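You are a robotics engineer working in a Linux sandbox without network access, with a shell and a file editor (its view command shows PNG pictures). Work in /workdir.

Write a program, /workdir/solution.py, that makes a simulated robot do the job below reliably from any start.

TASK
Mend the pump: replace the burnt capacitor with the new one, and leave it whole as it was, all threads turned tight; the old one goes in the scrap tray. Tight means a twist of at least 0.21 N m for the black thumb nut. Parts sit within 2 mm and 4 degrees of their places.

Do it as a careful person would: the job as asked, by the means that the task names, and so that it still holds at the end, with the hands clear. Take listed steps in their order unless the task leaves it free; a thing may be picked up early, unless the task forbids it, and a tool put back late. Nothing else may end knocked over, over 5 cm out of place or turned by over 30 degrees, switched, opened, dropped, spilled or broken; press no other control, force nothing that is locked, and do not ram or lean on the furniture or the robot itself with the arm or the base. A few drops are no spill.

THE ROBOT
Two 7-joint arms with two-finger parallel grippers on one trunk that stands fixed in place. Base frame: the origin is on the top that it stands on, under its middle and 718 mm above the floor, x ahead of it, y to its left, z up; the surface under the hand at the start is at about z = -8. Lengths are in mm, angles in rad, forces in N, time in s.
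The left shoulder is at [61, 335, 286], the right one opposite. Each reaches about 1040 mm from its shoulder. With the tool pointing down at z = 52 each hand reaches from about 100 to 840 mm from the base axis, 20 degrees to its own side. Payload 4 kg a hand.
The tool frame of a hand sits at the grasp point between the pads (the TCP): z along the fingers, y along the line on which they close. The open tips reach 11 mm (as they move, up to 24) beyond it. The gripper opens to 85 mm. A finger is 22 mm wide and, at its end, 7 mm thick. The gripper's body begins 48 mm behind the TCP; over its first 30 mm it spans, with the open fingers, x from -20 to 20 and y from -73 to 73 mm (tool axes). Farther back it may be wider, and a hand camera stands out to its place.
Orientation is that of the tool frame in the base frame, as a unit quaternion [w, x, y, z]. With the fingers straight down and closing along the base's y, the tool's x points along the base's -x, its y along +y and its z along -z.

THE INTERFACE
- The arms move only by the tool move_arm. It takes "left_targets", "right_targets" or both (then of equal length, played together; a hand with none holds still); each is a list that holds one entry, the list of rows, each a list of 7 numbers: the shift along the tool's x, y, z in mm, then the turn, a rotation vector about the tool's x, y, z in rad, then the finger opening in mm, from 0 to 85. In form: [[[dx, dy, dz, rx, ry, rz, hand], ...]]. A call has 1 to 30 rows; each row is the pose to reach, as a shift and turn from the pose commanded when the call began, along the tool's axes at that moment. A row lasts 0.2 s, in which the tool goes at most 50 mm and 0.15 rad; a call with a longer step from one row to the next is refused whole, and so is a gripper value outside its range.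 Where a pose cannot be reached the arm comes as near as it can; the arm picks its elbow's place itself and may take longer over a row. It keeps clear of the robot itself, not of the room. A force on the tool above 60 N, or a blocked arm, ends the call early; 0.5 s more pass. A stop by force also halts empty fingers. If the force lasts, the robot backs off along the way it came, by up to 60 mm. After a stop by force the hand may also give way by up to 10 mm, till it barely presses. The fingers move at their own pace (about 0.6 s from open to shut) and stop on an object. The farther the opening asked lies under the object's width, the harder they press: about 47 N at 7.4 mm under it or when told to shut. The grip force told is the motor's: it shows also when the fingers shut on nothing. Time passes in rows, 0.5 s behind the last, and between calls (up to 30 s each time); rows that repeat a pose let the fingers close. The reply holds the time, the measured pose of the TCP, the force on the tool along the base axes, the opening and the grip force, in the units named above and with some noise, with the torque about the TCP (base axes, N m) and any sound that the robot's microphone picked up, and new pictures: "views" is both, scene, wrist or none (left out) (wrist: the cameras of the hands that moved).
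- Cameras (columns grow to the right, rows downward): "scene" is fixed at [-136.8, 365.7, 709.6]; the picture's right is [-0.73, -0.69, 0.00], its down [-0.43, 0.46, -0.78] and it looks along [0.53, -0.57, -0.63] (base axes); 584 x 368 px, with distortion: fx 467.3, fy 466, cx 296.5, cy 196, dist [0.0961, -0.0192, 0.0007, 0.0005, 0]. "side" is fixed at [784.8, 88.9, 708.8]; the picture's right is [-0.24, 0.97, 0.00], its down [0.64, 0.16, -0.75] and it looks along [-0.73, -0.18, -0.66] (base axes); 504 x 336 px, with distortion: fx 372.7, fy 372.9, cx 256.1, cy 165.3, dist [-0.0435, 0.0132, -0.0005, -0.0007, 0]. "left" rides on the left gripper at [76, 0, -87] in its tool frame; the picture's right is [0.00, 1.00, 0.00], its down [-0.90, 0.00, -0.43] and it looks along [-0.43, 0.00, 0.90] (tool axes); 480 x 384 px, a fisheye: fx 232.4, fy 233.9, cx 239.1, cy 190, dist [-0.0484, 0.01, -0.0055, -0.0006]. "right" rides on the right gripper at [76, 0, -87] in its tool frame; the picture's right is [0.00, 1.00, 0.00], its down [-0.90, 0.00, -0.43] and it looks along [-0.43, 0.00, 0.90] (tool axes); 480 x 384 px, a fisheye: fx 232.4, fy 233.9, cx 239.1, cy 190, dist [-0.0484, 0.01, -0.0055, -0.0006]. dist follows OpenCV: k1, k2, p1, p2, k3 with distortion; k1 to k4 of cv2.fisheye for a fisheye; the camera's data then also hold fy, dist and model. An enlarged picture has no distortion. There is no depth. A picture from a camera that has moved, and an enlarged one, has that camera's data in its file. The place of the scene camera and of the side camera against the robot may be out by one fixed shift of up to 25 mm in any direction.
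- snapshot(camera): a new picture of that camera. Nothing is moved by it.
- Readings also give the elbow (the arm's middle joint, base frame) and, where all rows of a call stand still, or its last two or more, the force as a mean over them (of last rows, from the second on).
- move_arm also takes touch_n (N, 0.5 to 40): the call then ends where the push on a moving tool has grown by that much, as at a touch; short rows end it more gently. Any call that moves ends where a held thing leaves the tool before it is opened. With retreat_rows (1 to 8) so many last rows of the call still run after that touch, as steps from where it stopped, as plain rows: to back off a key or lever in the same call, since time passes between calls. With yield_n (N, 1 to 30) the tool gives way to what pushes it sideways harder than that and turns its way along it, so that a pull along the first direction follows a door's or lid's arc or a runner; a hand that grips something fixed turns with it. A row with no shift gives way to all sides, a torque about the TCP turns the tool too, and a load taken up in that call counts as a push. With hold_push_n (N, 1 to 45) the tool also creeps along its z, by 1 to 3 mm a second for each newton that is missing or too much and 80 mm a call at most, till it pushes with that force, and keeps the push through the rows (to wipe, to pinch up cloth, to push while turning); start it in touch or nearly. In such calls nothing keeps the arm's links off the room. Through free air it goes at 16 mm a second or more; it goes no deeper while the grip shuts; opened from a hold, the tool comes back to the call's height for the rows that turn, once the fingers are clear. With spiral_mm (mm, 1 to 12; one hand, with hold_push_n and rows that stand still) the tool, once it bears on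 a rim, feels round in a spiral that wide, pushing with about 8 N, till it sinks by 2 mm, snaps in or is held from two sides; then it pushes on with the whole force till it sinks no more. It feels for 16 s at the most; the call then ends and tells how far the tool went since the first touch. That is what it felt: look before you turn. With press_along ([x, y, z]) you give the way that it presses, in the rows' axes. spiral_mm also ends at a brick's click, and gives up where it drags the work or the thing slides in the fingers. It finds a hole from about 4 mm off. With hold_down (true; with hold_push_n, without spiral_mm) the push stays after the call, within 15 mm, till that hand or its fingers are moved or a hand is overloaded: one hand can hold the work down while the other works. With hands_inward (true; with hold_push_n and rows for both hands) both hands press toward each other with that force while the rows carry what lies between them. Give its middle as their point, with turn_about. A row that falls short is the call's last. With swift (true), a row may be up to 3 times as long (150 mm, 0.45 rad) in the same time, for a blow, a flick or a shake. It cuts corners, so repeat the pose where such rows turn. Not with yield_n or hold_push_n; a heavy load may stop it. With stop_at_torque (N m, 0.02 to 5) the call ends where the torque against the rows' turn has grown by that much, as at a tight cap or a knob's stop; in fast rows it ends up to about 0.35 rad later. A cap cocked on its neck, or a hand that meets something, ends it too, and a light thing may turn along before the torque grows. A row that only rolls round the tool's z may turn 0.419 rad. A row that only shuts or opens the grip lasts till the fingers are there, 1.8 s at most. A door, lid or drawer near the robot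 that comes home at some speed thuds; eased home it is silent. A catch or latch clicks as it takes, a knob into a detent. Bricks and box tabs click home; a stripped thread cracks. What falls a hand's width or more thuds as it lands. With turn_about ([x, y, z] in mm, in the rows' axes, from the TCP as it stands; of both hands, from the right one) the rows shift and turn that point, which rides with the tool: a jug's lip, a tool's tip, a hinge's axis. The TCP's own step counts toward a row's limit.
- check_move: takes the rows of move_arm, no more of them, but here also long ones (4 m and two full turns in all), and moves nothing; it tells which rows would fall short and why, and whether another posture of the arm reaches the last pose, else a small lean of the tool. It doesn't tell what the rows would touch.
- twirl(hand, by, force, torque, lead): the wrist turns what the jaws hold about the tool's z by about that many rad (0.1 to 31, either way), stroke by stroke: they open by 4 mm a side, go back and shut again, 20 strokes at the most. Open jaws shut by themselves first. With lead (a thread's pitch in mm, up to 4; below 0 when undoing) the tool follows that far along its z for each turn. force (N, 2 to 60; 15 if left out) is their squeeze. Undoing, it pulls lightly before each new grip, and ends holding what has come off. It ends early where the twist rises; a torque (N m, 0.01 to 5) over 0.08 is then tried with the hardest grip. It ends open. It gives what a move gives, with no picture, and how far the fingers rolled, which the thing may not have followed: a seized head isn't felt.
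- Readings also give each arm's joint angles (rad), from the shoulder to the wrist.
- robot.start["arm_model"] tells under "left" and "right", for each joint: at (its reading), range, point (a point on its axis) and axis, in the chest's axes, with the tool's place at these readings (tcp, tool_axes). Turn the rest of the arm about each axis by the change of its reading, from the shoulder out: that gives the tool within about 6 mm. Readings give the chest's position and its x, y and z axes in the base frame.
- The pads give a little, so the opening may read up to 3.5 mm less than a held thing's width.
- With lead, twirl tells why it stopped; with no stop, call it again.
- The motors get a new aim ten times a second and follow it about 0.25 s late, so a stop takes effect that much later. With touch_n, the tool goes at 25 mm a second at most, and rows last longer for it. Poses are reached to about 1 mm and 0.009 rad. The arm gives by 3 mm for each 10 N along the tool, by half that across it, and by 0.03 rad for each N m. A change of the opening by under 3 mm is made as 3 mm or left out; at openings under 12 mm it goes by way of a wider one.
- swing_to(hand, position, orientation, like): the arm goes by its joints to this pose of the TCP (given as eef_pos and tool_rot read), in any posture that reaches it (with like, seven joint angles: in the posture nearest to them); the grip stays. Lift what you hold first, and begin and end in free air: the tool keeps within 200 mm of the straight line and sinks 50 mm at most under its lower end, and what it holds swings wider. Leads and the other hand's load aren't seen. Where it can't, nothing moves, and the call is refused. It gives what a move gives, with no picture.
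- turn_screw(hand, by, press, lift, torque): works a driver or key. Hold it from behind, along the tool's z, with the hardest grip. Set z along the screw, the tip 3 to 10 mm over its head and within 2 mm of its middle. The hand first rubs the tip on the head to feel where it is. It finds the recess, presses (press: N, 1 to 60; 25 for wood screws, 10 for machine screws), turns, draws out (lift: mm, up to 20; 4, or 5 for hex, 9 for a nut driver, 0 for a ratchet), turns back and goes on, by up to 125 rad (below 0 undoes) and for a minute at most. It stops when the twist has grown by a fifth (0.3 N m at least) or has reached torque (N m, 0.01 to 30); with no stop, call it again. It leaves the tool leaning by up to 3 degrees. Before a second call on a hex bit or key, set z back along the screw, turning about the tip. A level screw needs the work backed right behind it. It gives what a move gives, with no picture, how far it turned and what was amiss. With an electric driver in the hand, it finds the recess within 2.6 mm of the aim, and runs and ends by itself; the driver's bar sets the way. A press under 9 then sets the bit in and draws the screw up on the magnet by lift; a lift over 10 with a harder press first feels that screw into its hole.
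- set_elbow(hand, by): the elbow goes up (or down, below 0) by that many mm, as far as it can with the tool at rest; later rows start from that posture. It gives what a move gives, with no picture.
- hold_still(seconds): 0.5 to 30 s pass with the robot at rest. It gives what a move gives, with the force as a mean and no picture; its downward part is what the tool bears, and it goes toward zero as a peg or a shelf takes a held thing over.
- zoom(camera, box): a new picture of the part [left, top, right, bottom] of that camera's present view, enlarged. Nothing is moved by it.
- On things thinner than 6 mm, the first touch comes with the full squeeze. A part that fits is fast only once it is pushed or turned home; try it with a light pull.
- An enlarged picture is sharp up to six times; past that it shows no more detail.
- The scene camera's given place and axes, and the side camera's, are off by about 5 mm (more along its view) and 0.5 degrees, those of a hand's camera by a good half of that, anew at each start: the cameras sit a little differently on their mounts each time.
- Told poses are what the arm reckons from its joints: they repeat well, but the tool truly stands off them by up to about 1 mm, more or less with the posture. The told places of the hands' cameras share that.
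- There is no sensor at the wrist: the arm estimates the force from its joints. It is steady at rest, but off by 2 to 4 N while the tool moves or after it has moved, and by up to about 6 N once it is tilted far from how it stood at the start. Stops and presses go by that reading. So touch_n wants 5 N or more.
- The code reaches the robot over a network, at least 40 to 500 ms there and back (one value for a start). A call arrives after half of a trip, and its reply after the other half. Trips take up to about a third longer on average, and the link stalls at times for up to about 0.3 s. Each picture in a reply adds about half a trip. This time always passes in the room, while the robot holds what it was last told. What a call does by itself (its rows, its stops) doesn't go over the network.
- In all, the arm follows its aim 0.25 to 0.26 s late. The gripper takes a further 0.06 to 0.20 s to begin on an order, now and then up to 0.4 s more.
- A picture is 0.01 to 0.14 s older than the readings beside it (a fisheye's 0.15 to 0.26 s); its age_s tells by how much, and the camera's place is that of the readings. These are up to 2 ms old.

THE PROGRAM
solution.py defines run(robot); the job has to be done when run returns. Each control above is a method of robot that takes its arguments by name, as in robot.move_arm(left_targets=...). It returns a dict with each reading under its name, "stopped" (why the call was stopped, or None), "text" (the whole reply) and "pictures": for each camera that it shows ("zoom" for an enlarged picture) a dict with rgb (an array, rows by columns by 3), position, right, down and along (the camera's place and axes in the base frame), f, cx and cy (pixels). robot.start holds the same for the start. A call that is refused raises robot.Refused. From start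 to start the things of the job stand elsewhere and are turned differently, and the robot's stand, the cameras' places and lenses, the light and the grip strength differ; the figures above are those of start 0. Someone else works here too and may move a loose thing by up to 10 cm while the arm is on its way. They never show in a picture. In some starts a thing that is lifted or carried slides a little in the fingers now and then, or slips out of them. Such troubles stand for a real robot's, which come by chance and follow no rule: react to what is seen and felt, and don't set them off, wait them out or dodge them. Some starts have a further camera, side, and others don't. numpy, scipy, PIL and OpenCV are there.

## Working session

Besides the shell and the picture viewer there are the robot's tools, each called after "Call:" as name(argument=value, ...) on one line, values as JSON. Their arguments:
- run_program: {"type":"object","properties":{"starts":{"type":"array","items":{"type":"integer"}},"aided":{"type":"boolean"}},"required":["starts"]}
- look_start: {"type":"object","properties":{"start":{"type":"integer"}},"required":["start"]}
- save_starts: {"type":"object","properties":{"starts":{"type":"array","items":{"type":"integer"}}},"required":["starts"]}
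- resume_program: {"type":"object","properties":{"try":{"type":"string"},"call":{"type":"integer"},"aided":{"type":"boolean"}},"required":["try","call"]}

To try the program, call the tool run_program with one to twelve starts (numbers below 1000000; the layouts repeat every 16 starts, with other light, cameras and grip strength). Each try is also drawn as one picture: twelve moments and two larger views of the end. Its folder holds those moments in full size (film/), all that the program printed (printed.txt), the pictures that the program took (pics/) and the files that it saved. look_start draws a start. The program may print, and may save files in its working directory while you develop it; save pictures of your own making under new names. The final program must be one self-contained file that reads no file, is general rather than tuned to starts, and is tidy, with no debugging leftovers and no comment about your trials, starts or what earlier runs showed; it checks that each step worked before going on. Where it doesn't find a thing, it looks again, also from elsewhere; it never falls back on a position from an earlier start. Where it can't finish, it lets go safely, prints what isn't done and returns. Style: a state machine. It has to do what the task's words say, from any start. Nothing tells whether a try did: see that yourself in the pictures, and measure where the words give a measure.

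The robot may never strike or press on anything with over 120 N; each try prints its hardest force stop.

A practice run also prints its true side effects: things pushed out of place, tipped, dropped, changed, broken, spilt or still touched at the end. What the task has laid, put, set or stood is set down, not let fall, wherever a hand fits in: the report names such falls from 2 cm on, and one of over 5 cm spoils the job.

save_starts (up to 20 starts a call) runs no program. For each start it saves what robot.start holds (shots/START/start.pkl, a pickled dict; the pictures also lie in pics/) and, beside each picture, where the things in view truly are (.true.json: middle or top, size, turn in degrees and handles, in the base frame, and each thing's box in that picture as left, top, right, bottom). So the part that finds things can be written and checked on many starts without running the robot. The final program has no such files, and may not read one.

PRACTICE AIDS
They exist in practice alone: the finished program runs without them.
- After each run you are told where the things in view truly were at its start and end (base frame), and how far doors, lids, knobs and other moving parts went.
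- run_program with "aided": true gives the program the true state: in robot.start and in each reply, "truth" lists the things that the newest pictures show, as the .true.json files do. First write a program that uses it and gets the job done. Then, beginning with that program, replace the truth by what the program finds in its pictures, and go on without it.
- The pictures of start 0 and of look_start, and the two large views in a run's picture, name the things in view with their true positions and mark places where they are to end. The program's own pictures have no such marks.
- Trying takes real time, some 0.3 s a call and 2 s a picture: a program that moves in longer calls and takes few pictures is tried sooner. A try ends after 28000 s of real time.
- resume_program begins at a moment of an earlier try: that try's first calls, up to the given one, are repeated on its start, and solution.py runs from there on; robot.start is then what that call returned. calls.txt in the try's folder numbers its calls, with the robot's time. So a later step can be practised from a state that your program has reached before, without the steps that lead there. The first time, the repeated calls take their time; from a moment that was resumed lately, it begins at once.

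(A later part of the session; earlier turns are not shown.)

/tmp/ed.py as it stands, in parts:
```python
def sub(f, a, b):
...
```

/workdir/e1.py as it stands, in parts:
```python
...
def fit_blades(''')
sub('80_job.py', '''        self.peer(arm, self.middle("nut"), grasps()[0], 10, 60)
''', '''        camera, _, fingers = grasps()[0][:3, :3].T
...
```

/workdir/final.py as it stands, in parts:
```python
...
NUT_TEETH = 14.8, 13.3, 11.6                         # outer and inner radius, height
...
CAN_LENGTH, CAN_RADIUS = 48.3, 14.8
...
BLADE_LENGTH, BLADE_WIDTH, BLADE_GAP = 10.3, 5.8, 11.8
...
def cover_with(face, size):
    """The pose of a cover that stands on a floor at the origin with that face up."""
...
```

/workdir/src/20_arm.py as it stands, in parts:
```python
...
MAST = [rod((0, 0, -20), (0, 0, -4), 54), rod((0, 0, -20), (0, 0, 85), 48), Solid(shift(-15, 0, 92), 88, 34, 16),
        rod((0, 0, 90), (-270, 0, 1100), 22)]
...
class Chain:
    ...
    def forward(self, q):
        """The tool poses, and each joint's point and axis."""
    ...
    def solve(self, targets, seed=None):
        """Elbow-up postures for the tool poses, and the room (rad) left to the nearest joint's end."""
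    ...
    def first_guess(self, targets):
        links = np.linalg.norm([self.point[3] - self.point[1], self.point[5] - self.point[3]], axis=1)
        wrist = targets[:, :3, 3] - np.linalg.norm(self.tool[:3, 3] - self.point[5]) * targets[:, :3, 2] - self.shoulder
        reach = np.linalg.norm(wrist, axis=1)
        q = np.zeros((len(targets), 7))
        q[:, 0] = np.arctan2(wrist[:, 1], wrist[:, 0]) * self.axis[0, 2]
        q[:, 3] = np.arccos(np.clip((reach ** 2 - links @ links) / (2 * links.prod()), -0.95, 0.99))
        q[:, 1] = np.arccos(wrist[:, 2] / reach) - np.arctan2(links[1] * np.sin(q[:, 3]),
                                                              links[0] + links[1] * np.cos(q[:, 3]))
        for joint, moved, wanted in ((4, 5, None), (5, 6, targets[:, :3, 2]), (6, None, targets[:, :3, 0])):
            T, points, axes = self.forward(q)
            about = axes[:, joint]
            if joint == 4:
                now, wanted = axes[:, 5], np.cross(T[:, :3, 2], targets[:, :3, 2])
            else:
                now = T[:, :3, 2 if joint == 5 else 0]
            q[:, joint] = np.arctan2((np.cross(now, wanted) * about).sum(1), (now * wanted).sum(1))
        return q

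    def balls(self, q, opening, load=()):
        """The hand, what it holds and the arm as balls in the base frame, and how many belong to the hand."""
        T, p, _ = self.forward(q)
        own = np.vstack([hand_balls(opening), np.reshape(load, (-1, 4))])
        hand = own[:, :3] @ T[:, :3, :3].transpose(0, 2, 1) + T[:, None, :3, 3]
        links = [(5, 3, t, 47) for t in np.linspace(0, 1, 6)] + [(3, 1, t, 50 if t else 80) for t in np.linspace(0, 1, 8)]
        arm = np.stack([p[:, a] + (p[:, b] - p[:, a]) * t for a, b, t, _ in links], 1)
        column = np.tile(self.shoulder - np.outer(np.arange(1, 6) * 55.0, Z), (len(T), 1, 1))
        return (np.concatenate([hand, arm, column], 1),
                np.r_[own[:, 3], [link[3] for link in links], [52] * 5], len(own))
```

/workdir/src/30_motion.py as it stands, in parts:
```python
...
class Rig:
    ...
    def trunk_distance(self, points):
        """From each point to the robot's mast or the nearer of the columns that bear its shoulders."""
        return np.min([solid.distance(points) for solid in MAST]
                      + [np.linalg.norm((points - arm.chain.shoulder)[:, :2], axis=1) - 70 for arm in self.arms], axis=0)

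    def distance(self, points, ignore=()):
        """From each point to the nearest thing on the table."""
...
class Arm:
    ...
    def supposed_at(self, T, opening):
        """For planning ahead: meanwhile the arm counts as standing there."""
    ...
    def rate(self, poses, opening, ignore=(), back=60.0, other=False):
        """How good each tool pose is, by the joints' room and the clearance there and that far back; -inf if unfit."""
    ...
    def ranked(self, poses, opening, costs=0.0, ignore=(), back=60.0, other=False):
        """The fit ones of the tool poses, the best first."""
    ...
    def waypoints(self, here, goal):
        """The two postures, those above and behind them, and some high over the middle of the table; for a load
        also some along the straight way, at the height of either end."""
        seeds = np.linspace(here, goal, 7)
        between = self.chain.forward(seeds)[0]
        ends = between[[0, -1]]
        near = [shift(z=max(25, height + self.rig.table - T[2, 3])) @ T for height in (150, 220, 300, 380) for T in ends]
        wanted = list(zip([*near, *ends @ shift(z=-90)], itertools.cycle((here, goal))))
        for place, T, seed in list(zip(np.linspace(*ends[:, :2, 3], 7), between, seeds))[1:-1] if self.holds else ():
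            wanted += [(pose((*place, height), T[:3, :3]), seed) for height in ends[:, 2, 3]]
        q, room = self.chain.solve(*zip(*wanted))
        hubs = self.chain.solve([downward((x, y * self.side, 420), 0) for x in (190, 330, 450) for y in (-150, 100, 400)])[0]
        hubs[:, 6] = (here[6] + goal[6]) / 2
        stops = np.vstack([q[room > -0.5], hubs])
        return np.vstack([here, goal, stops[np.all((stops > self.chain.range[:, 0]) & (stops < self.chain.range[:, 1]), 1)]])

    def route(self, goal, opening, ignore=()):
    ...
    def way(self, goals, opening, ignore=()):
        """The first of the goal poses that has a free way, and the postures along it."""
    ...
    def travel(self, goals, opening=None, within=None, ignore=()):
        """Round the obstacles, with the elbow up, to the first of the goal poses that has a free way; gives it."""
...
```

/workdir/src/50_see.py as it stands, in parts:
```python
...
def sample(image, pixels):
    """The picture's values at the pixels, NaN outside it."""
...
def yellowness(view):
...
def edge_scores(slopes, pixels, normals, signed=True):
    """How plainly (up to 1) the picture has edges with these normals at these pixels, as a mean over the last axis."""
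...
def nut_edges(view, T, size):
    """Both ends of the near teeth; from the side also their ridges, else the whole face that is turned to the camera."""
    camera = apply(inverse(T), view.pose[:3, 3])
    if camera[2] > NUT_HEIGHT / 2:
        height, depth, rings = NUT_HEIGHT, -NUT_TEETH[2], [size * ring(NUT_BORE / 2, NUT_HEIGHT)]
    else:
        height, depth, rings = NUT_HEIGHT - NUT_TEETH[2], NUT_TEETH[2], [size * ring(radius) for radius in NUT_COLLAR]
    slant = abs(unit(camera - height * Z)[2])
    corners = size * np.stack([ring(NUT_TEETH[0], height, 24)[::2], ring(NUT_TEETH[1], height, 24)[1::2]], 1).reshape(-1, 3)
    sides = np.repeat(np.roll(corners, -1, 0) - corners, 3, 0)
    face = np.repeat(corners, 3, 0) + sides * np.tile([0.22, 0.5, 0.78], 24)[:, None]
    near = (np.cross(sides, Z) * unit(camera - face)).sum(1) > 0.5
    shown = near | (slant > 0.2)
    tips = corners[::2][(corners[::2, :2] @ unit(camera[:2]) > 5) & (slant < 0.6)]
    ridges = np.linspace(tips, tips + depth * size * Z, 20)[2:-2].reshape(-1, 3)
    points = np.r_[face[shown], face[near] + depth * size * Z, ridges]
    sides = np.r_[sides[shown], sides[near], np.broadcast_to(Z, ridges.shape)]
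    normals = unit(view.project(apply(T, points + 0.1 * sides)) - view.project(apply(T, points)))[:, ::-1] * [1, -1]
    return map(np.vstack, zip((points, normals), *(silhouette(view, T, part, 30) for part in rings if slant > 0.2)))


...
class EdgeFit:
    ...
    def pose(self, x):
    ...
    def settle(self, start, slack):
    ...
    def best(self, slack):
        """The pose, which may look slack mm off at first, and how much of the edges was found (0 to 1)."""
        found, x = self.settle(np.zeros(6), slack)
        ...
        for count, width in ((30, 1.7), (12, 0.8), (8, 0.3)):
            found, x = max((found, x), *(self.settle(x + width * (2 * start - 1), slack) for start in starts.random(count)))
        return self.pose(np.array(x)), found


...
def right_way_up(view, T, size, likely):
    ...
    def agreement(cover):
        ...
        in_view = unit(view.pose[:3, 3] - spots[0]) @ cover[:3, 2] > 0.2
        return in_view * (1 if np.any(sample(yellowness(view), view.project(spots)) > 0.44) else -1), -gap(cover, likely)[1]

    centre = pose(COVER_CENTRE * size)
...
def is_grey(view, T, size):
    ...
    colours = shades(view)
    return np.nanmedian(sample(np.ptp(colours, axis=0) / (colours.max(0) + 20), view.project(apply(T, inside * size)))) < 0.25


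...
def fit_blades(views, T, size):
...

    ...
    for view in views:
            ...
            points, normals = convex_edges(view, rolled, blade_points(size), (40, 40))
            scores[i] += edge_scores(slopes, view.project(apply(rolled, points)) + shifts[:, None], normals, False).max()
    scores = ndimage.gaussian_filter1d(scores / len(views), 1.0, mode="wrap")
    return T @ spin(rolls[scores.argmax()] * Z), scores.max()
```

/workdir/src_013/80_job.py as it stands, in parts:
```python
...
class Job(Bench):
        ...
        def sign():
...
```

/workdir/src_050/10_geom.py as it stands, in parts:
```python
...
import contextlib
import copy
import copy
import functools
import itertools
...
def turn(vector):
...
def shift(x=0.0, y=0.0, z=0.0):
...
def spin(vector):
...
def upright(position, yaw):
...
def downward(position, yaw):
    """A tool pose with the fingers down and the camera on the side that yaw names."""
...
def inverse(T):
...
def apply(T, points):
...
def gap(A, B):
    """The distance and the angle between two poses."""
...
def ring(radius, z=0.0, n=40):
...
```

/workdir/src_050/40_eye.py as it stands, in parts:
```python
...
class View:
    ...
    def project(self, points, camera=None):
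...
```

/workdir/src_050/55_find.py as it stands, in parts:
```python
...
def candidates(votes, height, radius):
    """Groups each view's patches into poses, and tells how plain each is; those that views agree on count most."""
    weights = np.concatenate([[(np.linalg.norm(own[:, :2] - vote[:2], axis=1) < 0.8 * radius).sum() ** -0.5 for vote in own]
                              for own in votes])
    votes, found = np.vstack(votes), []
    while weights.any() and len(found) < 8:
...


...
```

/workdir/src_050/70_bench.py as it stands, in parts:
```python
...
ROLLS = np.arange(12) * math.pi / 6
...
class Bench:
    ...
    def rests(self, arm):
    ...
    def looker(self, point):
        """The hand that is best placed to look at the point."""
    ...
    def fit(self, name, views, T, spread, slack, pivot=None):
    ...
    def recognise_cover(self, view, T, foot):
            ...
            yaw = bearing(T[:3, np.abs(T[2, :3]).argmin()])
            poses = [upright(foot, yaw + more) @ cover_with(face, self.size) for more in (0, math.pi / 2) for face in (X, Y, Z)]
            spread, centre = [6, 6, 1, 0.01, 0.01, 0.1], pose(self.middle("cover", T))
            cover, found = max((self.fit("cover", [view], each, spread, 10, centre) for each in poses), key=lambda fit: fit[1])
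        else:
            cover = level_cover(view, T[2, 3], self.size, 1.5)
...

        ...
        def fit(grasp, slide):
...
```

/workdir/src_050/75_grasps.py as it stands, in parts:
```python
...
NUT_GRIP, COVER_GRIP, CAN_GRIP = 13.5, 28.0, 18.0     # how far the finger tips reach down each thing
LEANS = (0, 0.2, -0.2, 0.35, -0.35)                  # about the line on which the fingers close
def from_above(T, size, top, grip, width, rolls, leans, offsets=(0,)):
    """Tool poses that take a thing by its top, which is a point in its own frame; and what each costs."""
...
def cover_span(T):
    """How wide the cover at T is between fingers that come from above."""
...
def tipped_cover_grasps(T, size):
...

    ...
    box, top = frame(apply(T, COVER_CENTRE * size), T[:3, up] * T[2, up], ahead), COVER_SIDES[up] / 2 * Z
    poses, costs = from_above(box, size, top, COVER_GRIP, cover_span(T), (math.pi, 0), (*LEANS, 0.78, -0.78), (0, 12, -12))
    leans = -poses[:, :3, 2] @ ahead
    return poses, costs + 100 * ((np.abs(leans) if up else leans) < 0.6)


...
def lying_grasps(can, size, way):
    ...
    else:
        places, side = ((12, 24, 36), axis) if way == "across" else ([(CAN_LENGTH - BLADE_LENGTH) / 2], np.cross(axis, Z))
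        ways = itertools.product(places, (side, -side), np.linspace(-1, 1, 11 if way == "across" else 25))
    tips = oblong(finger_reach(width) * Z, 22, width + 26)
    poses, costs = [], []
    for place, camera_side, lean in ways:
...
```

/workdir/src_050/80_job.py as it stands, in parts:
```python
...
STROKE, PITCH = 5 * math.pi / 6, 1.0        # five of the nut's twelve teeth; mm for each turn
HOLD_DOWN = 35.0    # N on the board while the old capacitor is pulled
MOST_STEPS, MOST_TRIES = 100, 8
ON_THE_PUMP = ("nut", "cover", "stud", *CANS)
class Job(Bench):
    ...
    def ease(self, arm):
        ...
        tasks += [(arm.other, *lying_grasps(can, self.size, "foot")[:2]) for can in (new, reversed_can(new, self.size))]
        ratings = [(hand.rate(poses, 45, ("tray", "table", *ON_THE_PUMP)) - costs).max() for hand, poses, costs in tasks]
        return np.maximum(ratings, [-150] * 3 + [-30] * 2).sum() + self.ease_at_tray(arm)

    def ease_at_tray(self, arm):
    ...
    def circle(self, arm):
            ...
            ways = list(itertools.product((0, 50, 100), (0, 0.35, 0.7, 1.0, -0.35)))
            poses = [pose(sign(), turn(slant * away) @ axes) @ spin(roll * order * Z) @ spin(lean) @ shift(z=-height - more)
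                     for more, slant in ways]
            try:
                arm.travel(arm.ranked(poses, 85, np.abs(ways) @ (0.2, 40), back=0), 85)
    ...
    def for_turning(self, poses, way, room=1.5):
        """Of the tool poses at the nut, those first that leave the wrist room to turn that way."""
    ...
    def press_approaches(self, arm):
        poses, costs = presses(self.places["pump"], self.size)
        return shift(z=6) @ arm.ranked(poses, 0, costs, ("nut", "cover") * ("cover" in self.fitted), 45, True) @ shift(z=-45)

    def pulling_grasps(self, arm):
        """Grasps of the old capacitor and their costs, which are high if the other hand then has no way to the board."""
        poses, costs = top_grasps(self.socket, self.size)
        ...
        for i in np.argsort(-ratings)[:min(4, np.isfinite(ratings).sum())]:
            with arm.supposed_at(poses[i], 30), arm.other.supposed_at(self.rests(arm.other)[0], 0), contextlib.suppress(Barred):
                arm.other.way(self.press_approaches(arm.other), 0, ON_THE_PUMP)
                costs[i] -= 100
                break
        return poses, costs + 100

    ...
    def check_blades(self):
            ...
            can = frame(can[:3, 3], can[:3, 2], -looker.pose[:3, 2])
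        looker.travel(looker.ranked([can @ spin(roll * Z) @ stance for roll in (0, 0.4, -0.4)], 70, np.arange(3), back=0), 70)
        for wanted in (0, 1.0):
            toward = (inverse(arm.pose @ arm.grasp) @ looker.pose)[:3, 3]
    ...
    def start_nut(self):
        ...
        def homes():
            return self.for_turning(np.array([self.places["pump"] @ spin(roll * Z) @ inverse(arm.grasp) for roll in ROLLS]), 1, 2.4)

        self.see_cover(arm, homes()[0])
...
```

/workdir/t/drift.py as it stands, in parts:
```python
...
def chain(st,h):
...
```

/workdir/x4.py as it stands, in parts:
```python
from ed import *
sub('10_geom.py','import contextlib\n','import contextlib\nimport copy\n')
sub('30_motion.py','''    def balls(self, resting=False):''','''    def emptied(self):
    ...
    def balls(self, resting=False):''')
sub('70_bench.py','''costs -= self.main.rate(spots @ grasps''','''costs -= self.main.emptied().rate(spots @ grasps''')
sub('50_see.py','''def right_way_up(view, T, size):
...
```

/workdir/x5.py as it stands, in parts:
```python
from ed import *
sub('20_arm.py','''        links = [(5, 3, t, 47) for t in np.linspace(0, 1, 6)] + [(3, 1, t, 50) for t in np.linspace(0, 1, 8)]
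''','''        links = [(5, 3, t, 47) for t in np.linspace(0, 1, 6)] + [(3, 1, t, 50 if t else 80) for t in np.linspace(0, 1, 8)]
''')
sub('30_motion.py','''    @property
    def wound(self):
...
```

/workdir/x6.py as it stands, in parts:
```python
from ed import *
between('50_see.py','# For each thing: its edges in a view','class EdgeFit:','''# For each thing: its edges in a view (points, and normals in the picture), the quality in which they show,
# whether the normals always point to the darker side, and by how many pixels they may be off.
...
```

```bash
cd /workdir && cat ed.py && cp -r src src_052 && cat > /tmp/tidy.py <<'EOF'
from ed import *
sub('10_geom.py', "import copy\nimport copy\n", "import copy\n")
sub('20_arm.py', """        for joint, moved, wanted in ((4, 5, None), (5, 6, targets[:, :3, 2]), (6, None, targets[:, :3, 0])):
            T, points, axes = self.forward(q)
            about = axes[:, joint]
            if joint == 4:
                now, wanted = axes[:, 5], np.cross(T[:, :3, 2], targets[:, :3, 2])
            else:
                now = T[:, :3, 2 if joint == 5 else 0]
            q[:, joint] = np.arctan2((np.cross(now, wanted) * about).sum(1), (now * wanted).sum(1))
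""", """        for joint, axis in ((4, 2), (5, 2), (6, 0)):
            T, _, axes = self.forward(q)
            now, wanted = T[:, :3, axis], targets[:, :3, axis]
            if joint == 4:
                now, wanted = axes[:, 5], np.cross(now, wanted)
            q[:, joint] = np.arctan2((np.cross(now, wanted) * axes[:, joint]).sum(1), (now * wanted).sum(1))
""")
sub('20_arm.py', """        links = [(5, 3, t, 47) for t in np.linspace(0, 1, 6)] + [(3, 1, t, 50 if t else 80) for t in np.linspace(0, 1, 8)]
""", """        links = [(5, 3, t, 47) for t in np.linspace(0, 1, 6)]
        links += [(3, 1, t, 50 if t else 80) for t in np.linspace(0, 1, 8)]
""")
sub('30_motion.py', """        return np.min([solid.distance(points) for solid in MAST]
                      + [np.linalg.norm((points - arm.chain.shoulder)[:, :2], axis=1) - 70 for arm in self.arms], axis=0)
""", """        columns = [np.linalg.norm((points - arm.chain.shoulder)[:, :2], axis=1) - 70 for arm in self.arms]
        return np.min([solid.distance(points) for solid in MAST] + columns, axis=0)
""")
sub('30_motion.py', """        near = [shift(z=max(25, height + self.rig.table - T[2, 3])) @ T for height in (150, 220, 300, 380) for T in ends]
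""", """        near = [shift(z=max(25, height + self.rig.table - T[2, 3])) @ T
                for height in (150, 220, 300, 380) for T in ends]
""")
sub('30_motion.py', """        hubs = self.chain.solve([downward((x, y * self.side, 420), 0) for x in (190, 330, 450) for y in (-150, 100, 400)])[0]
""", """        hubs = self.chain.solve([downward((x, y * self.side, 420), 0)
                                 for x in (190, 330, 450) for y in (-150, 100, 400)])[0]
""")
sub('30_motion.py', """        return np.vstack([here, goal, stops[np.all((stops > self.chain.range[:, 0]) & (stops < self.chain.range[:, 1]), 1)]])
""", """        low, high = self.chain.range.T
        return np.vstack([here, goal, stops[np.all((stops > low) & (stops < high), axis=1)]])
""")
sub('50_see.py', '''"""Both ends of the near teeth; from the side also their ridges, else the whole face that is turned to the camera."""''',
    '''"""Both ends of the near teeth; from the side also their ridges, else the whole face that the camera sees."""''')
sub('50_see.py', """    corners = size * np.stack([ring(NUT_TEETH[0], height, 24)[::2], ring(NUT_TEETH[1], height, 24)[1::2]], 1).reshape(-1, 3)
""", """    outer, inner = (size * ring(radius, height, 24) for radius in NUT_TEETH[:2])
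    corners = np.stack([outer[::2], inner[1::2]], 1).reshape(-1, 3)
""")
sub('50_see.py', """            found, x = max((found, x), *(self.settle(x + width * (2 * start - 1), slack) for start in starts.random(count)))
""", """            others = [self.settle(x + width * (2 * start - 1), slack) for start in starts.random(count)]
            found, x = max((found, x), *others)
""")
sub('50_see.py', """        return in_view * (1 if np.any(sample(yellowness(view), view.project(spots)) > 0.44) else -1), -gap(cover, likely)[1]
""", """        yellow = np.any(sample(yellowness(view), view.project(spots)) > 0.44)
        return in_view * (1 if yellow else -1), -gap(cover, likely)[1]
""")
sub('50_see.py', """    return np.nanmedian(sample(np.ptp(colours, axis=0) / (colours.max(0) + 20), view.project(apply(T, inside * size)))) < 0.25
""", """    saturation = np.ptp(colours, axis=0) / (colours.max(0) + 20)
    return np.nanmedian(sample(saturation, view.project(apply(T, inside * size)))) < 0.25
""")
sub('50_see.py', """            scores[i] += edge_scores(slopes, view.project(apply(rolled, points)) + shifts[:, None], normals, False).max()
""", """            pixels = view.project(apply(rolled, points)) + shifts[:, None]
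            scores[i] += edge_scores(slopes, pixels, normals, False).max()
""")
sub('55_find.py', """    weights = np.concatenate([[(np.linalg.norm(own[:, :2] - vote[:2], axis=1) < 0.8 * radius).sum() ** -0.5 for vote in own]
                              for own in votes])
""", """    weights = np.array([(np.linalg.norm(own[:, :2] - vote[:2], axis=1) < 0.8 * radius).sum() ** -0.5
                        for own in votes for vote in own])
""")
sub('70_bench.py', """            poses = [upright(foot, yaw + more) @ cover_with(face, self.size) for more in (0, math.pi / 2) for face in (X, Y, Z)]
""", """            poses = [upright(foot, yaw + more) @ cover_with(face, self.size)
                     for more in (0, math.pi / 2) for face in (X, Y, Z)]
""")
sub('70_bench.py', """            cover, found = max((self.fit("cover", [view], each, spread, 10, centre) for each in poses), key=lambda fit: fit[1])
""", """            fits = [self.fit("cover", [view], each, spread, 10, centre) for each in poses]
            cover, found = max(fits, key=lambda fit: fit[1])
""")
sub('75_grasps.py', """    If it does not stand upright, the hand is to lean so far that it can set the nut down a quarter turn farther over.\"\"\"""",
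    """    If it is not upright, the hand is to lean so far that it can set the nut down a quarter turn farther over.\"\"\"""")
sub('75_grasps.py', """    poses, costs = from_above(box, size, top, COVER_GRIP, cover_span(T), (math.pi, 0), (*LEANS, 0.78, -0.78), (0, 12, -12))
""", """    poses, costs = from_above(box, size, top, COVER_GRIP, cover_span(T), (math.pi, 0), (*LEANS, 0.78, -0.78),
                              (0, 12, -12))
""")
sub('75_grasps.py', """    else:
        places, side = ((12, 24, 36), axis) if way == "across" else ([(CAN_LENGTH - BLADE_LENGTH) / 2], np.cross(axis, Z))
        ways = itertools.product(places, (side, -side), np.linspace(-1, 1, 11 if way == "across" else 25))
""", """    elif way == "across":
        ways = itertools.product((12, 24, 36), (axis, -axis), np.linspace(-1, 1, 11))
    else:
        side = np.cross(axis, Z)
        ways = itertools.product([(CAN_LENGTH - BLADE_LENGTH) / 2], (side, -side), np.linspace(-1, 1, 25))
""")
sub('80_job.py', """        ratings = [(hand.rate(poses, 45, ("tray", "table", *ON_THE_PUMP)) - costs).max() for hand, poses, costs in tasks]
""", """        ratings = [(hand.rate(poses, 45, ("tray", "table", *ON_THE_PUMP)) - costs).max()
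                   for hand, poses, costs in tasks]
""")
sub('80_job.py', """            poses = [pose(sign(), turn(slant * away) @ axes) @ spin(roll * order * Z) @ spin(lean) @ shift(z=-height - more)
                     for more, slant in ways]
""", """            turned = spin(roll * order * Z) @ spin(lean)
            poses = [pose(sign(), turn(slant * away) @ axes) @ turned @ shift(z=-height - more) for more, slant in ways]
""")
sub('80_job.py', """        return shift(z=6) @ arm.ranked(poses, 0, costs, ("nut", "cover") * ("cover" in self.fitted), 45, True) @ shift(z=-45)
""", """        ignore = ("nut", "cover") * ("cover" in self.fitted)
        return shift(z=6) @ arm.ranked(poses, 0, costs, ignore, 45, True) @ shift(z=-45)
""")
sub('80_job.py', '''"""Grasps of the old capacitor and their costs, which are high if the other hand then has no way to the board."""''',
    '''"""Grasps of the old capacitor; they cost much if the other hand then has no way to the board."""''')
sub('80_job.py', """            with arm.supposed_at(poses[i], 30), arm.other.supposed_at(self.rests(arm.other)[0], 0), contextlib.suppress(Barred):
                arm.other.way(self.press_approaches(arm.other), 0, ON_THE_PUMP)
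                costs[i] -= 100
                break
""", """            with arm.supposed_at(poses[i], 30), arm.other.supposed_at(self.rests(arm.other)[0], 0):
                with contextlib.suppress(Barred):
                    arm.other.way(self.press_approaches(arm.other), 0, ON_THE_PUMP)
                    costs[i] -= 100
                    break
""")
sub('80_job.py', """        looker.travel(looker.ranked([can @ spin(roll * Z) @ stance for roll in (0, 0.4, -0.4)], 70, np.arange(3), back=0), 70)
""", """        stances = [can @ spin(roll * Z) @ stance for roll in (0, 0.4, -0.4)]
        looker.travel(looker.ranked(stances, 70, np.arange(3), back=0), 70)
""")
sub('80_job.py', """            return self.for_turning(np.array([self.places["pump"] @ spin(roll * Z) @ inverse(arm.grasp) for roll in ROLLS]), 1, 2.4)
""", """            poses = [self.places["pump"] @ spin(roll * Z) @ inverse(arm.grasp) for roll in ROLLS]
            return self.for_turning(np.array(poses), 1, 2.4)
""")
sub('80_job.py', "HOLD_DOWN = 35.0    # N on", "HOLD_DOWN = 35.0                            # N on")
EOF
PYTHONPATH=. python3 /tmp/tidy.py && awk 'length>120 {print FILENAME":"FNR": "$0}' src/*.py; head -3 src/40_eye.py | cat -A | head; tail -3 src/30_motion.py; cat mk.py go.py; cat t/dry.py | head -40
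```

```text
def sub(f, a, b):
    f='/workdir/src/'+f if not f.startswith('/') else f
    s=open(f).read(); assert s.count(a)==1, (f,a,s.count(a))
    open(f,'w').write(s.replace(a,b))
def between(f, a, b, new):
    f='/workdir/src/'+f if not f.startswith('/') else f
    s=open(f).read(); assert s.count(a)==1, (f,a,s.count(a))
    i=s.index(a); j=s.index(b,i) if b else len(s)
    open(f,'w').write(s[:i]+new+s[j:])
$
# ---------------------------------------------------------------- cameras$
$
    square = ((centres ** 2).sum(-1)[..., None] + (others ** 2).sum(-1)[..., None, :]
              - 2 * centres @ np.swapaxes(others, -1, -2))
    return (np.sqrt(np.maximum(square, 0)) - other_radii).min(-1) - radii
# mk.py SCRIPT [RUNFOLDER JOBFILE] -> solution.py
import sys, glob, pickle, base64, zlib, numpy as np
txt = ''.join(open(f).read() for f in sorted(glob.glob('src/*.py'))) + open('dev.py').read()
if len(sys.argv) > 2:
    folder, jobf = sys.argv[2], sys.argv[3]
    s = int(folder.rstrip('/').split('start')[-1])
    try:
        st = pickle.load(open(f'{folder}/start.pk', 'rb'))
    except FileNotFoundError:
        st = pickle.load(open((sorted(glob.glob(f'runs/*_start{s}/start.pk')) or [f'shots/{s}/start.pkl'])[-1], 'rb'))
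    st = dict(st); st['pictures'] = {k: dict(v, rgb=np.zeros_like(v['rgb'])) for k, v in st['pictures'].items() if k in ('left', 'right')}
    job = pickle.load(open(glob.glob(f'{folder}/job*{jobf}*.pk')[0], 'rb'))
    txt += f"SAVED = {base64.b64encode(zlib.compress(pickle.dumps((st, job)))).decode()!r}\n"
txt += open(sys.argv[1]).read()
open('solution.py', 'w').write(txt)


def instrument(job):
    import traceback
    DEV['job'] = job
    def wrap_state(name):
        f = getattr(job, name)
        def g():
            DEV['state'] = name
            print(f"== {name} #{DEV['n']} t={job.rig.readings['clock']} main={job.main.name} size={job.size:.3f} table={job.rig.table:.1f} cpu={time.process_time():.0f}")
            save_job(job, name)
            try:
                return f()
            except Trouble as e:
                where = [x.name for x in traceback.extract_tb(e.__traceback__)][1:]
                print('!! TROUBLE', name, e, where); _b.print(f"{name}#{DEV['n']}: {e}")
                raise
            finally:
                for k, T in job.places.items():
                    if k not in seen or np.abs(seen[k] - T).max() > 0.01:
                        seen[k] = T.copy(); print('   place', k, T[:3, 3], 'x', T[:3, 0], 'z', T[:3, 2])
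        setattr(job, name, g)
    seen = {}
    for name in STATES:
        if hasattr(job, name): wrap_state(name)
    def fit(name, views, T, *a, f=job.fit, **k):
        r = f(name, views, T, *a, **k); D = inverse(T) @ r[0]
        print('    fit', name, len(views), 'found %.2f' % r[1], 'moved', (r[0] - T)[:3, 3], 'turned', np.degrees(turn_vector(D[:3, :3])))
        return r
    job.fit = fit
    return job

STATES = '''survey measure unscrew park_nut check_tray press_home park_cover pull_old scrap_old pick_old pick_new relay_new hand_over check_blades plug_in
take_cover turn_cover fit_cover take_nut start_nut tighten finish recover give_up inspect'''.split()

def run(robot):
    import traceback
    try:
        if 'SAVED' in globals():
            job = instrument(load_job(robot)); job.work(DEV['resume'])
        else:
            st = dict(robot.start); st['pictures'] = {k: v for k, v in st['pictures'].items() if k in HANDS}
            pickle.dump(st, open('start.pk', 'wb')); _note(robot.start)
            instrument(Job(robot)).work()
    except Exception:
        print(traceback.format_exc()); _b.print(traceback.format_exc()[-600:])
    j = DEV['job']; _b.print('END', DEV['state'], j.rig.readings['clock'], j.main.name)
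import sys; sys.path.insert(0,'/workdir')
from fake2 import *
import traceback
def dry(st, end=1):
    r,job=make(st, end)
    job.done.add('survey')
    job.recognise=lambda name,view,T: T
    job.fit=lambda name,views,T,*a: (T,1)
    job.nut_height=lambda v: 0
    G['fit_blades']=lambda v,T,s:(T,1)
    G['sign_near']=lambda *a: np.zeros((3,2))
    G['sample']=lambda *a: np.linspace(0,1,50)
    cnt={}
    def cal(eye,sights,cover,size):
        cnt[eye.arm.name[0]]=len(sights); eye.correction=np.full(6,1e-6); return cover,size,0
    G['calibrate']=cal
    def seat(s,T,*a): s.go(T)
    def peck(s,T,a,b): s.go(shift(z=a)@T); s.go(shift(z=10)@T); return s.pose[:3,3]
    Arm.peck=peck; Arm.press=lambda s,h,f,snd: f>40 and s.rig.heard.append('snap')
    Arm.seat=seat; Arm.tug=lambda s: True
    out=[]; t0=time.time(); state='measure'; n=0
    hd=job.hold_down
    def hd2():
        try: T=hd(); D=inverse(job.places['pump'])@T; out.append(f"press {apply(D,24*Z)[:2].round()} z{D[:3,2].round(1)}"); return T
        except Trouble as e: out.append(f'NOHOLD {e}'); return job.helper.aim
    job.hold_down=hd2
    while state and n<30:
        n+=1
        try:
            was=state; state=getattr(job,state)()
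        except Trouble as e:
            out.append(f'TROUBLE {state}: {e} @{[f.name for f in traceback.extract_tb(e.__traceback__)][1:]}'); break
        if was=='park_cover': out.append(f"nut {job.places['nut'][:2,3].round()} cover {job.places['cover'][:2,3].round()}")
        if state=='relay_new': out.append('RELAY '+' '.join(f'{a.name} {a.width:.0f}' for a in job.rig.arms if a.holds))
        if was=='relay_new': out.append(f"to {job.middle('new').round()}")
        if was=='hand_over': out.append(f"meet {job.main.pose[:3,3].round()}")
    print(st,end,job.main.name,cnt,round(r.t),f'{time.time()-t0:.0f}s',*out,flush=True)
for st in sys.argv[1:]: dry(abs(int(st)), -1 if st[0]=='-' else 1)
```

```bash
cd /workdir && sed -i '1i\\' src/40_eye.py && head -4 src/40_eye.py | cat -A | head -4; cat src/*.py > final.py; python3 -m pyflakes final.py 2>&1 | head; python3 -m pycodestyle --max-line-length=120 final.py 2>&1 | head; OMP_NUM_THREADS=1 timeout 500 python3 t/dry.py 0 4 8 11
```

```text
$
$
# ---------------------------------------------------------------- cameras$
$
python3.13: No module named pyflakes
python3.13: No module named pycodestyle
0 1 right {'l': 8, 'r': 8} 373 20s nut [ 78. 159.] cover [ 138. -103.] press [14.  6.] z[-0.  -0.7 -0.7] RELAY right 55 to [ 213. -253.    1.] meet [ 410. -144.  198.] TROUBLE tighten: the nut is not tight yet @['tighten']
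4 1 left {'r': 8, 'l': 8} 450 21s nut [177.  -6.] cover [ 49. 547.] press [ -6. -16.] z[ 0.4  0.9 -0.4] RELAY right 64 to [158. 151.   1.] meet [118.  27. 217.] TROUBLE tighten: the nut is not tight yet @['tighten']
8 1 right {'l': 8, 'r': 8} 337 13s nut [162. 208.] cover [ 33. 130.] press [ -8. -14.] z[-0.3  0.8 -0.5] meet [116.  68. 291.] TROUBLE tighten: the nut is not tight yet @['tighten']
11 1 left {'r': 8, 'l': 8} 384 16s nut [ 204. -276.] cover [ 342. -196.] press [-10. -15.] z[-0.9  0.4 -0.4] meet [ 410. -166.  211.] TROUBLE tighten: the nut is not tight yet @['tighten']
```

```bash
cd /workdir && python3 mk.py go.py
```

```text
(no output)
```

Call:
run_program(starts=[175,176,177,178,183,187,188,199,203,204,212,216], aided=true)

```text
start 175: the program ran to its end; ended at 1001 s after 359 calls; force stops 0; side effects: none; picture: runs/052_start175/film.png
truly, at the start (base frame, mm): blue water pump middle [264.0, -66.0, 90.0], turned -79.0 degrees; grey terminal cover middle [261.0, -54.0, 143.0], turned -79.0 degrees; new capacitor middle [244.0, 141.0, 13.0], turned -99.0 degrees; black thumb nut middle [266.0, -76.0, 182.0], turned 168.0 degrees; scrap tray top [282.0, -257.0, 3.0], turned -73.0 degrees; water pump leaflet middle [462.0, -7.0, 123.0], turned -78.0 degrees; scrap tray middle [282.0, -257.0, 12.0], turned -73.0 degrees; red side cutters middle [659.0, 66.0, 8.0], turned 57.0 degrees; work cloth middle [570.0, 239.0, -1.0], its own corners [[214.0, 571.0, 1.0], [427.0, -217.0, -1.0], [883.0, -59.0, -1.0], [725.0, 660.0, 0.0]], 100% lying open; red side cutters handle middle [672.0, 44.0, 7.0], turned to -0.0 degrees (shut 0.0, open 38.0); emery paper middle [709.0, 8.0, 1.0], its own corners [[727.0, 60.0, 0.0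], [666.0, -25.0, 2.0], [691.0, -43.0, 3.0], [753.0, 41.0, 0.0]], 100% lying open
truly, at the end (base frame, mm): blue water pump middle [264.0, -67.0, 90.0], turned -80.0 degrees; grey terminal cover middle [261.0, -55.0, 143.0], turned -80.0 degrees; new capacitor middle [258.0, -38.0, 137.0], turned -80.0 degrees; black thumb nut middle [266.0, -77.0, 181.0], turned -157.0 degrees; burnt capacitor middle [279.0, -254.0, 17.0], turned -163.0 degrees; scrap tray top [282.0, -257.0, 3.0], turned -73.0 degrees
truly, parts that move: red side cutters handle turns from 0 (shut) to 38 (open) degrees: -0 at the start, -0 to -0 on the way, -0 at the end; orange side cutters handle turns from 0 (shut) to 38 (open) degrees: -0 at the start, -0 to -0 on the way, -0 at the end
take_nut#245: the nut is not where it was
END finish 1000.7 right

start 176: the program ran to its end; ended at 1273 s after 443 calls; force stops 0; side effects: none; picture: runs/052_start176/film.png
truly, at the start (base frame, mm): blue water pump middle [286.0, -41.0, 83.0], turned -76.0 degrees; grey terminal cover middle [283.0, -29.0, 136.0], turned -76.0 degrees; new capacitor middle [275.0, 95.0, 6.0], turned -91.0 degrees; black thumb nut middle [288.0, -51.0, 176.0], turned -62.0 degrees; scrap tray top [355.0, -207.0, -4.0], turned -81.0 degrees; water pump leaflet middle [505.0, -13.0, 118.0], turned -79.0 degrees; scrap tray middle [355.0, -207.0, 5.0], turned -81.0 degrees; spares block middle [243.0, 149.0, 2.0], turned -90.0 degrees
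truly, at the end (base frame, mm): blue water pump middle [286.0, -41.0, 83.0], turned -76.0 degrees; grey terminal cover middle [283.0, -29.0, 136.0], turned -76.0 degrees; new capacitor middle [279.0, -12.0, 130.0], turned 104.0 degrees; black thumb nut middle [288.0, -51.0, 174.0], turned 120.0 degrees; burnt capacitor middle [355.0, -203.0, 10.0], turned -171.0 degrees; scrap tray top [355.0, -207.0, -4.0], turned -81.0 degrees
truly, parts that move: red side cutters handle turns from 0 (shut) to 38 (open) degrees: -0 at the start, -0 to -0 on the way, -0 at the end; orange side cutters handle turns from 0 (shut) to 38 (open) degrees: 0 at the start, 0 to 0 on the way, 0 at the end
take_nut#280: the right hand has no proper hold of the nut
take_nut#285: the nut is not where it was
take_nut#294: the right arm has no free way
END finish 1272.7 left

start 177: the program ran to its end; ended at 1218 s after 406 calls; force stops 0; side effects: none; picture: runs/052_start177/film.png
truly, at the start (base frame, mm): blue water pump middle [223.0, 41.0, 86.0], turned -84.0 degrees; grey terminal cover middle [222.0, 53.0, 138.0], turned -84.0 degrees; new capacitor middle [220.0, 168.0, 9.0], turned -69.0 degrees; black thumb nut middle [224.0, 31.0, 177.0], turned -61.0 degrees; scrap tray top [247.0, -156.0, -1.0], turned -52.0 degrees; water pump leaflet middle [461.0, 74.0, 121.0], turned -81.0 degrees; spares block middle [206.0, 248.0, 5.0], turned -54.0 degrees; scrap tray middle [247.0, -156.0, 7.0], turned -52.0 degrees; work cloth middle [578.0, 315.0, -4.0], its own corners [[237.0, 662.0, -3.0], [416.0, -134.0, -5.0], [878.0, 4.0, -5.0], [751.0, 729.0, -4.0]], 100% lying open
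truly, at the end (base frame, mm): blue water pump middle [223.0, 41.0, 86.0], turned -91.0 degrees; grey terminal cover middle [223.0, 53.0, 138.0], turned -91.0 degrees; new capacitor middle [224.0, 70.0, 132.0], turned 89.0 degrees; black thumb nut middle [223.0, 31.0, 176.0], turned 9.0 degrees; burnt capacitor middle [246.0, -153.0, 13.0], turned 38.0 degrees; scrap tray top [247.0, -156.0, -1.0], turned -52.0 degrees
truly, parts that move: red side cutters handle turns from 0 (shut) to 38 (open) degrees: -0 at the start, -0 to -0 on the way, -0 at the end; orange side cutters handle turns from 0 (shut) to 38 (open) degrees: 0 at the start, 0 to 0 on the way, 0 at the end
pick_new#172: the new is not where it was
plug_in#240: the new capacitor has rolled in the fingers
END finish 1217.7 right

start 178: the program ran to its end; ended at 1013 s after 394 calls; force stops 0; side effects: none; picture: runs/052_start178/film.png
truly, at the start (base frame, mm): blue water pump middle [292.0, -14.0, 90.0], turned -86.0 degrees; grey terminal cover middle [291.0, -2.0, 144.0], turned -86.0 degrees; new capacitor middle [265.0, 233.0, 11.0], turned 117.0 degrees; black thumb nut middle [292.0, -24.0, 183.0], turned 109.0 degrees; scrap tray top [191.0, -277.0, 1.0], turned -100.0 degrees; water pump leaflet middle [467.0, -90.0, 125.0], turned -103.0 degrees; spares block middle [317.0, 175.0, 7.0], turned -77.0 degrees
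truly, at the end (base frame, mm): blue water pump middle [292.0, -14.0, 90.0], turned -86.0 degrees; grey terminal cover middle [292.0, -2.0, 144.0], turned -86.0 degrees; new capacitor middle [291.0, 15.0, 138.0], turned 94.0 degrees; black thumb nut middle [293.0, -25.0, 183.0], turned 56.0 degrees; burnt capacitor middle [189.0, -279.0, 16.0], turned -40.0 degrees; scrap tray top [191.0, -277.0, 1.0], turned -100.0 degrees
truly, parts that move: red side cutters handle turns from 0 (shut) to 38 (open) degrees: -0 at the start, -0 to -0 on the way, -0 at the end; orange side cutters handle turns from 0 (shut) to 38 (open) degrees: 0 at the start, 0 to 0 on the way, 0 at the end
take_cover#235: the cover is not where it was
END finish 1012.8 left

start 183: the program ran to its end; ended at 1229 s after 463 calls; force stops 0; side effects: none; picture: runs/052_start183/film.png
truly, at the start (base frame, mm): blue water pump middle [267.0, -32.0, 90.0], turned -98.0 degrees; grey terminal cover middle [269.0, -19.0, 145.0], turned -98.0 degrees; new capacitor middle [245.0, 219.0, 11.0], turned 132.0 degrees; black thumb nut middle [266.0, -42.0, 185.0], turned -98.0 degrees; scrap tray top [286.0, -289.0, -2.0], turned -58.0 degrees; water pump leaflet middle [477.0, -10.0, 118.0], turned -80.0 degrees; scrap tray middle [286.0, -289.0, 7.0], turned -58.0 degrees; work cloth middle [592.0, 232.0, -6.0], its own corners [[247.0, 576.0, -5.0], [435.0, -218.0, -6.0], [895.0, -75.0, -6.0], [760.0, 648.0, -5.0]], 100% lying open; spares block middle [210.0, 161.0, 4.0], turned -99.0 degrees; red side cutters middle [676.0, 57.0, 2.0], turned 55.0 degrees; ball bearing middle [700.0, 326.0, 60.0], turned -80.0 degrees; red side cutters handle middle [688.0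, 34.0, 2.0], turned to 0.0 degrees (shut 0.0, open 38.0)
truly, at the end (base frame, mm): blue water pump middle [267.0, -32.0, 90.0], turned -98.0 degrees; grey terminal cover middle [269.0, -20.0, 145.0], turned -98.0 degrees; new capacitor middle [271.0, -2.0, 139.0], turned 83.0 degrees; black thumb nut middle [266.0, -43.0, 185.0], turned -30.0 degrees; burnt capacitor middle [291.0, -294.0, 13.0], turned -117.0 degrees; scrap tray top [286.0, -289.0, -2.0], turned -58.0 degrees
truly, parts that move: red side cutters handle turns from 0 (shut) to 38 (open) degrees: 0 at the start, 0 to 0 on the way, 0 at the end; orange side cutters handle turns from 0 (shut) to 38 (open) degrees: 0 at the start, 0 to 0 on the way, 0 at the end
plug_in#235: the new capacitor has rolled in the fingers
END finish 1229.1 left

start 187: the program ran to its end; ended at 1130 s after 407 calls; force stops 0; side effects: none; picture: runs/052_start187/film.png
truly, at the start (base frame, mm): blue water pump middle [194.0, -153.0, 94.0], turned -13.0 degrees; grey terminal cover middle [181.0, -150.0, 149.0], turned -13.0 degrees; new capacitor middle [303.0, 78.0, 13.0], turned -19.0 degrees; black thumb nut middle [204.0, -156.0, 188.0], turned -13.0 degrees; scrap tray top [314.0, -347.0, 2.0], turned -62.0 degrees; water pump leaflet middle [483.0, -113.0, 126.0], turned -77.0 degrees; scrap tray middle [314.0, -347.0, 10.0], turned -62.0 degrees; red side cutters middle [693.0, -3.0, 7.0], turned 57.0 degrees; red side cutters handle middle [705.0, -26.0, 7.0], turned to -0.0 degrees (shut 0.0, open 38.0); work cloth middle [601.0, 168.0, -1.0], its own corners [[241.0, 496.0, 0.0], [464.0, -289.0, -1.0], [918.0, -126.0, -1.0], [750.0, 591.0, 0.0]], 100% lying open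; spares block middle [243.0, 101.0, 9.0], turned -107.0 degrees
truly, at the end (base frame, mm): blue water pump middle [195.0, -154.0, 94.0], turned -13.0 degrees; grey terminal cover middle [183.0, -151.0, 149.0], turned -13.0 degrees; new capacitor middle [165.0, -147.0, 142.0], turned 168.0 degrees; black thumb nut middle [205.0, -156.0, 188.0], turned 156.0 degrees; burnt capacitor middle [298.0, -346.0, 17.0], turned -124.0 degrees; scrap tray top [314.0, -347.0, 2.0], turned -62.0 degrees
truly, parts that move: red side cutters handle turns from 0 (shut) to 38 (open) degrees: -0 at the start, -0 to -0 on the way, -0 at the end; orange side cutters handle turns from 0 (shut) to 38 (open) degrees: 0 at the start, 0 to 0 on the way, 0 at the end
END finish 1130.1 left

start 188: the program ran to its end; ended at 978 s after 372 calls; force stops 0; side effects: none; picture: runs/052_start188/film.png
truly, at the start (base frame, mm): blue water pump middle [205.0, -75.0, 94.0], turned -90.0 degrees; grey terminal cover middle [205.0, -63.0, 149.0], turned -90.0 degrees; new capacitor middle [155.0, 151.0, 17.0], turned 155.0 degrees; black thumb nut middle [205.0, -86.0, 190.0], turned 106.0 degrees; scrap tray top [298.0, -288.0, 3.0], turned -52.0 degrees; water pump leaflet middle [469.0, -48.0, 131.0], turned -77.0 degrees; scrap tray middle [298.0, -288.0, 12.0], turned -52.0 degrees; spares block middle [202.0, 101.0, 10.0], turned -79.0 degrees
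truly, at the end (base frame, mm): blue water pump middle [204.0, -74.0, 94.0], turned -92.0 degrees; grey terminal cover middle [205.0, -61.0, 149.0], turned -92.0 degrees; new capacitor middle [206.0, -44.0, 142.0], turned 89.0 degrees; black thumb nut middle [204.0, -84.0, 188.0], turned 95.0 degrees; burnt capacitor middle [299.0, -286.0, 18.0], turned 67.0 degrees; scrap tray top [298.0, -288.0, 3.0], turned -52.0 degrees
truly, parts that move: red side cutters handle turns from 0 (shut) to 38 (open) degrees: -0 at the start, -0 to -0 on the way, -0 at the end; orange side cutters handle turns from 0 (shut) to 38 (open) degrees: 0 at the start, 0 to 0 on the way, 0 at the end
END finish 978.3 left

start 199: the program ran to its end; ended at 1132 s after 424 calls; force stops 0; side effects: none; picture: runs/052_start199/film.png
truly, at the start (base frame, mm): blue water pump middle [267.0, -32.0, 90.0], turned -98.0 degrees; grey terminal cover middle [269.0, -19.0, 145.0], turned -98.0 degrees; new capacitor middle [245.0, 219.0, 11.0], turned 132.0 degrees; black thumb nut middle [266.0, -42.0, 185.0], turned -98.0 degrees; scrap tray top [286.0, -289.0, -2.0], turned -58.0 degrees; water pump leaflet middle [477.0, -10.0, 118.0], turned -80.0 degrees; spares block middle [210.0, 161.0, 4.0], turned -99.0 degrees; scrap tray middle [286.0, -289.0, 7.0], turned -58.0 degrees; work cloth middle [592.0, 232.0, -6.0], its own corners [[247.0, 576.0, -5.0], [435.0, -218.0, -6.0], [895.0, -75.0, -6.0], [760.0, 648.0, -5.0]], 100% lying open
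truly, at the end (base frame, mm): blue water pump middle [268.0, -32.0, 90.0], turned -98.0 degrees; grey terminal cover middle [269.0, -19.0, 145.0], turned -98.0 degrees; new capacitor middle [272.0, -2.0, 139.0], turned -98.0 degrees; black thumb nut middle [266.0, -43.0, 185.0], turned 45.0 degrees; burnt capacitor middle [286.0, -288.0, 13.0], turned -118.0 degrees; scrap tray top [286.0, -289.0, -2.0], turned -58.0 degrees
truly, parts that move: red side cutters handle turns from 0 (shut) to 38 (open) degrees: 0 at the start, 0 to 0 on the way, 0 at the end; orange side cutters handle turns from 0 (shut) to 38 (open) degrees: 0 at the start, 0 to 0 on the way, 0 at the end
END finish 1131.7 left

start 203: the program ran to its end; ended at 1227 s after 419 calls; force stops 0; side effects: none; picture: runs/052_start203/film.png
truly, at the start (base frame, mm): blue water pump middle [194.0, -153.0, 94.0], turned -13.0 degrees; grey terminal cover middle [181.0, -150.0, 149.0], turned -13.0 degrees; new capacitor middle [303.0, 78.0, 13.0], turned -19.0 degrees; black thumb nut middle [204.0, -156.0, 188.0], turned -13.0 degrees; scrap tray top [314.0, -347.0, 2.0], turned -62.0 degrees; water pump leaflet middle [483.0, -113.0, 126.0], turned -77.0 degrees
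truly, at the end (base frame, mm): blue water pump middle [196.0, -156.0, 94.0], turned -13.0 degrees; grey terminal cover middle [183.0, -153.0, 149.0], turned -13.0 degrees; new capacitor middle [166.0, -150.0, 142.0], turned -13.0 degrees; black thumb nut middle [206.0, -159.0, 188.0], turned 147.0 degrees; burnt capacitor middle [316.0, -350.0, 17.0], turned 57.0 degrees; scrap tray top [314.0, -347.0, 2.0], turned -62.0 degrees
truly, parts that move: red side cutters handle turns from 0 (shut) to 38 (open) degrees: -0 at the start, -0 to -0 on the way, -0 at the end; orange side cutters handle turns from 0 (shut) to 38 (open) degrees: 0 at the start, 0 to 0 on the way, 0 at the end
END finish 1226.9 left

start 204: the program ran to its end; ended at 1017 s after 407 calls; force stops 0; side effects: none; picture: runs/052_start204/film.png
truly, at the start (base frame, mm): blue water pump middle [205.0, -75.0, 94.0], turned -90.0 degrees; grey terminal cover middle [205.0, -63.0, 149.0], turned -90.0 degrees; new capacitor middle [155.0, 151.0, 17.0], turned 155.0 degrees; black thumb nut middle [205.0, -86.0, 190.0], turned 106.0 degrees; scrap tray top [298.0, -288.0, 3.0], turned -52.0 degrees; water pump leaflet middle [469.0, -48.0, 131.0], turned -77.0 degrees; red side cutters middle [662.0, 31.0, 8.0], turned 59.0 degrees; work cloth middle [568.0, 200.0, 0.0], its own corners [[202.0, 521.0, 1.0], [439.0, -259.0, 0.0], [890.0, -88.0, 0.0], [709.0, 626.0, 1.0]], 100% lying open; scrap tray middle [298.0, -288.0, 12.0], turned -52.0 degrees; red side cutters handle middle [676.0, 9.0, 8.0], turned to -0.0 degrees (shut 0.0, open 38.0)
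truly, at the end (base frame, mm): blue water pump middle [205.0, -76.0, 94.0], turned -90.0 degrees; grey terminal cover middle [205.0, -63.0, 149.0], turned -90.0 degrees; new capacitor middle [206.0, -46.0, 142.0], turned 90.0 degrees; black thumb nut middle [205.0, -86.0, 188.0], turned 94.0 degrees; burnt capacitor middle [296.0, -286.0, 18.0], turned 68.0 degrees; scrap tray top [298.0, -288.0, 3.0], turned -52.0 degrees
truly, parts that move: red side cutters handle turns from 0 (shut) to 38 (open) degrees: -0 at the start, -0 to -0 on the way, -0 at the end; orange side cutters handle turns from 0 (shut) to 38 (open) degrees: -0 at the start, -0 to -0 on the way, -0 at the end
take_cover#121: the cover slipped out of the left hand
park_cover#136: the cover slipped out of the left hand
scrap_old#169: the left arm stopped short: stopped in row 6 (left hand): the arm was blocked (arm near the robot's body); the commanded pose is now the measured one
END finish 1016.5 left

start 212: the program ran to its end; ended at 1054 s after 407 calls; force stops 0; side effects: none; picture: runs/052_start212/film.png
truly, at the start (base frame, mm): blue water pump middle [204.0, 372.0, 95.0], turned 72.0 degrees; grey terminal cover middle [199.0, 359.0, 156.0], turned 72.0 degrees; new capacitor middle [16.0, 66.0, 6.0], turned 69.0 degrees; black thumb nut middle [207.0, 384.0, 200.0], turned 72.0 degrees; scrap tray top [118.0, 634.0, -6.0], turned 63.0 degrees
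truly, at the end (base frame, mm): blue water pump middle [204.0, 373.0, 95.0], turned 72.0 degrees; grey terminal cover middle [199.0, 360.0, 156.0], turned 72.0 degrees; new capacitor middle [193.0, 341.0, 149.0], turned 72.0 degrees; black thumb nut middle [207.0, 384.0, 200.0], turned -133.0 degrees; burnt capacitor middle [121.0, 641.0, 10.0], turned 153.0 degrees; scrap tray top [118.0, 634.0, -6.0], turned 63.0 degrees
truly, parts that move: red side cutters handle turns from 0 (shut) to 38 (open) degrees: -0 at the start, -0 to -0 on the way, -0 at the end
END finish 1054.2 left

start 216: the program ran to its end; ended at 1036 s after 372 calls; force stops 0; side effects: none; picture: runs/052_start216/film.png
truly, at the start (base frame, mm): blue water pump middle [131.0, 16.0, 97.0], turned 87.0 degrees; grey terminal cover middle [130.0, 3.0, 155.0], turned 87.0 degrees; new capacitor middle [-9.0, -88.0, 14.0], turned -93.0 degrees; black thumb nut middle [132.0, 28.0, 196.0], turned -95.0 degrees; scrap tray top [15.0, 203.0, 2.0], turned 90.0 degrees
truly, at the end (base frame, mm): blue water pump middle [132.0, 17.0, 97.0], turned 86.0 degrees; grey terminal cover middle [131.0, 4.0, 155.0], turned 86.0 degrees; new capacitor middle [130.0, -14.0, 148.0], turned -93.0 degrees; black thumb nut middle [132.0, 28.0, 196.0], turned 127.0 degrees; burnt capacitor middle [15.0, 182.0, 18.0], turned -113.0 degrees; scrap tray top [16.0, 203.0, 2.0], turned 90.0 degrees
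END finish 1036.3 right
```

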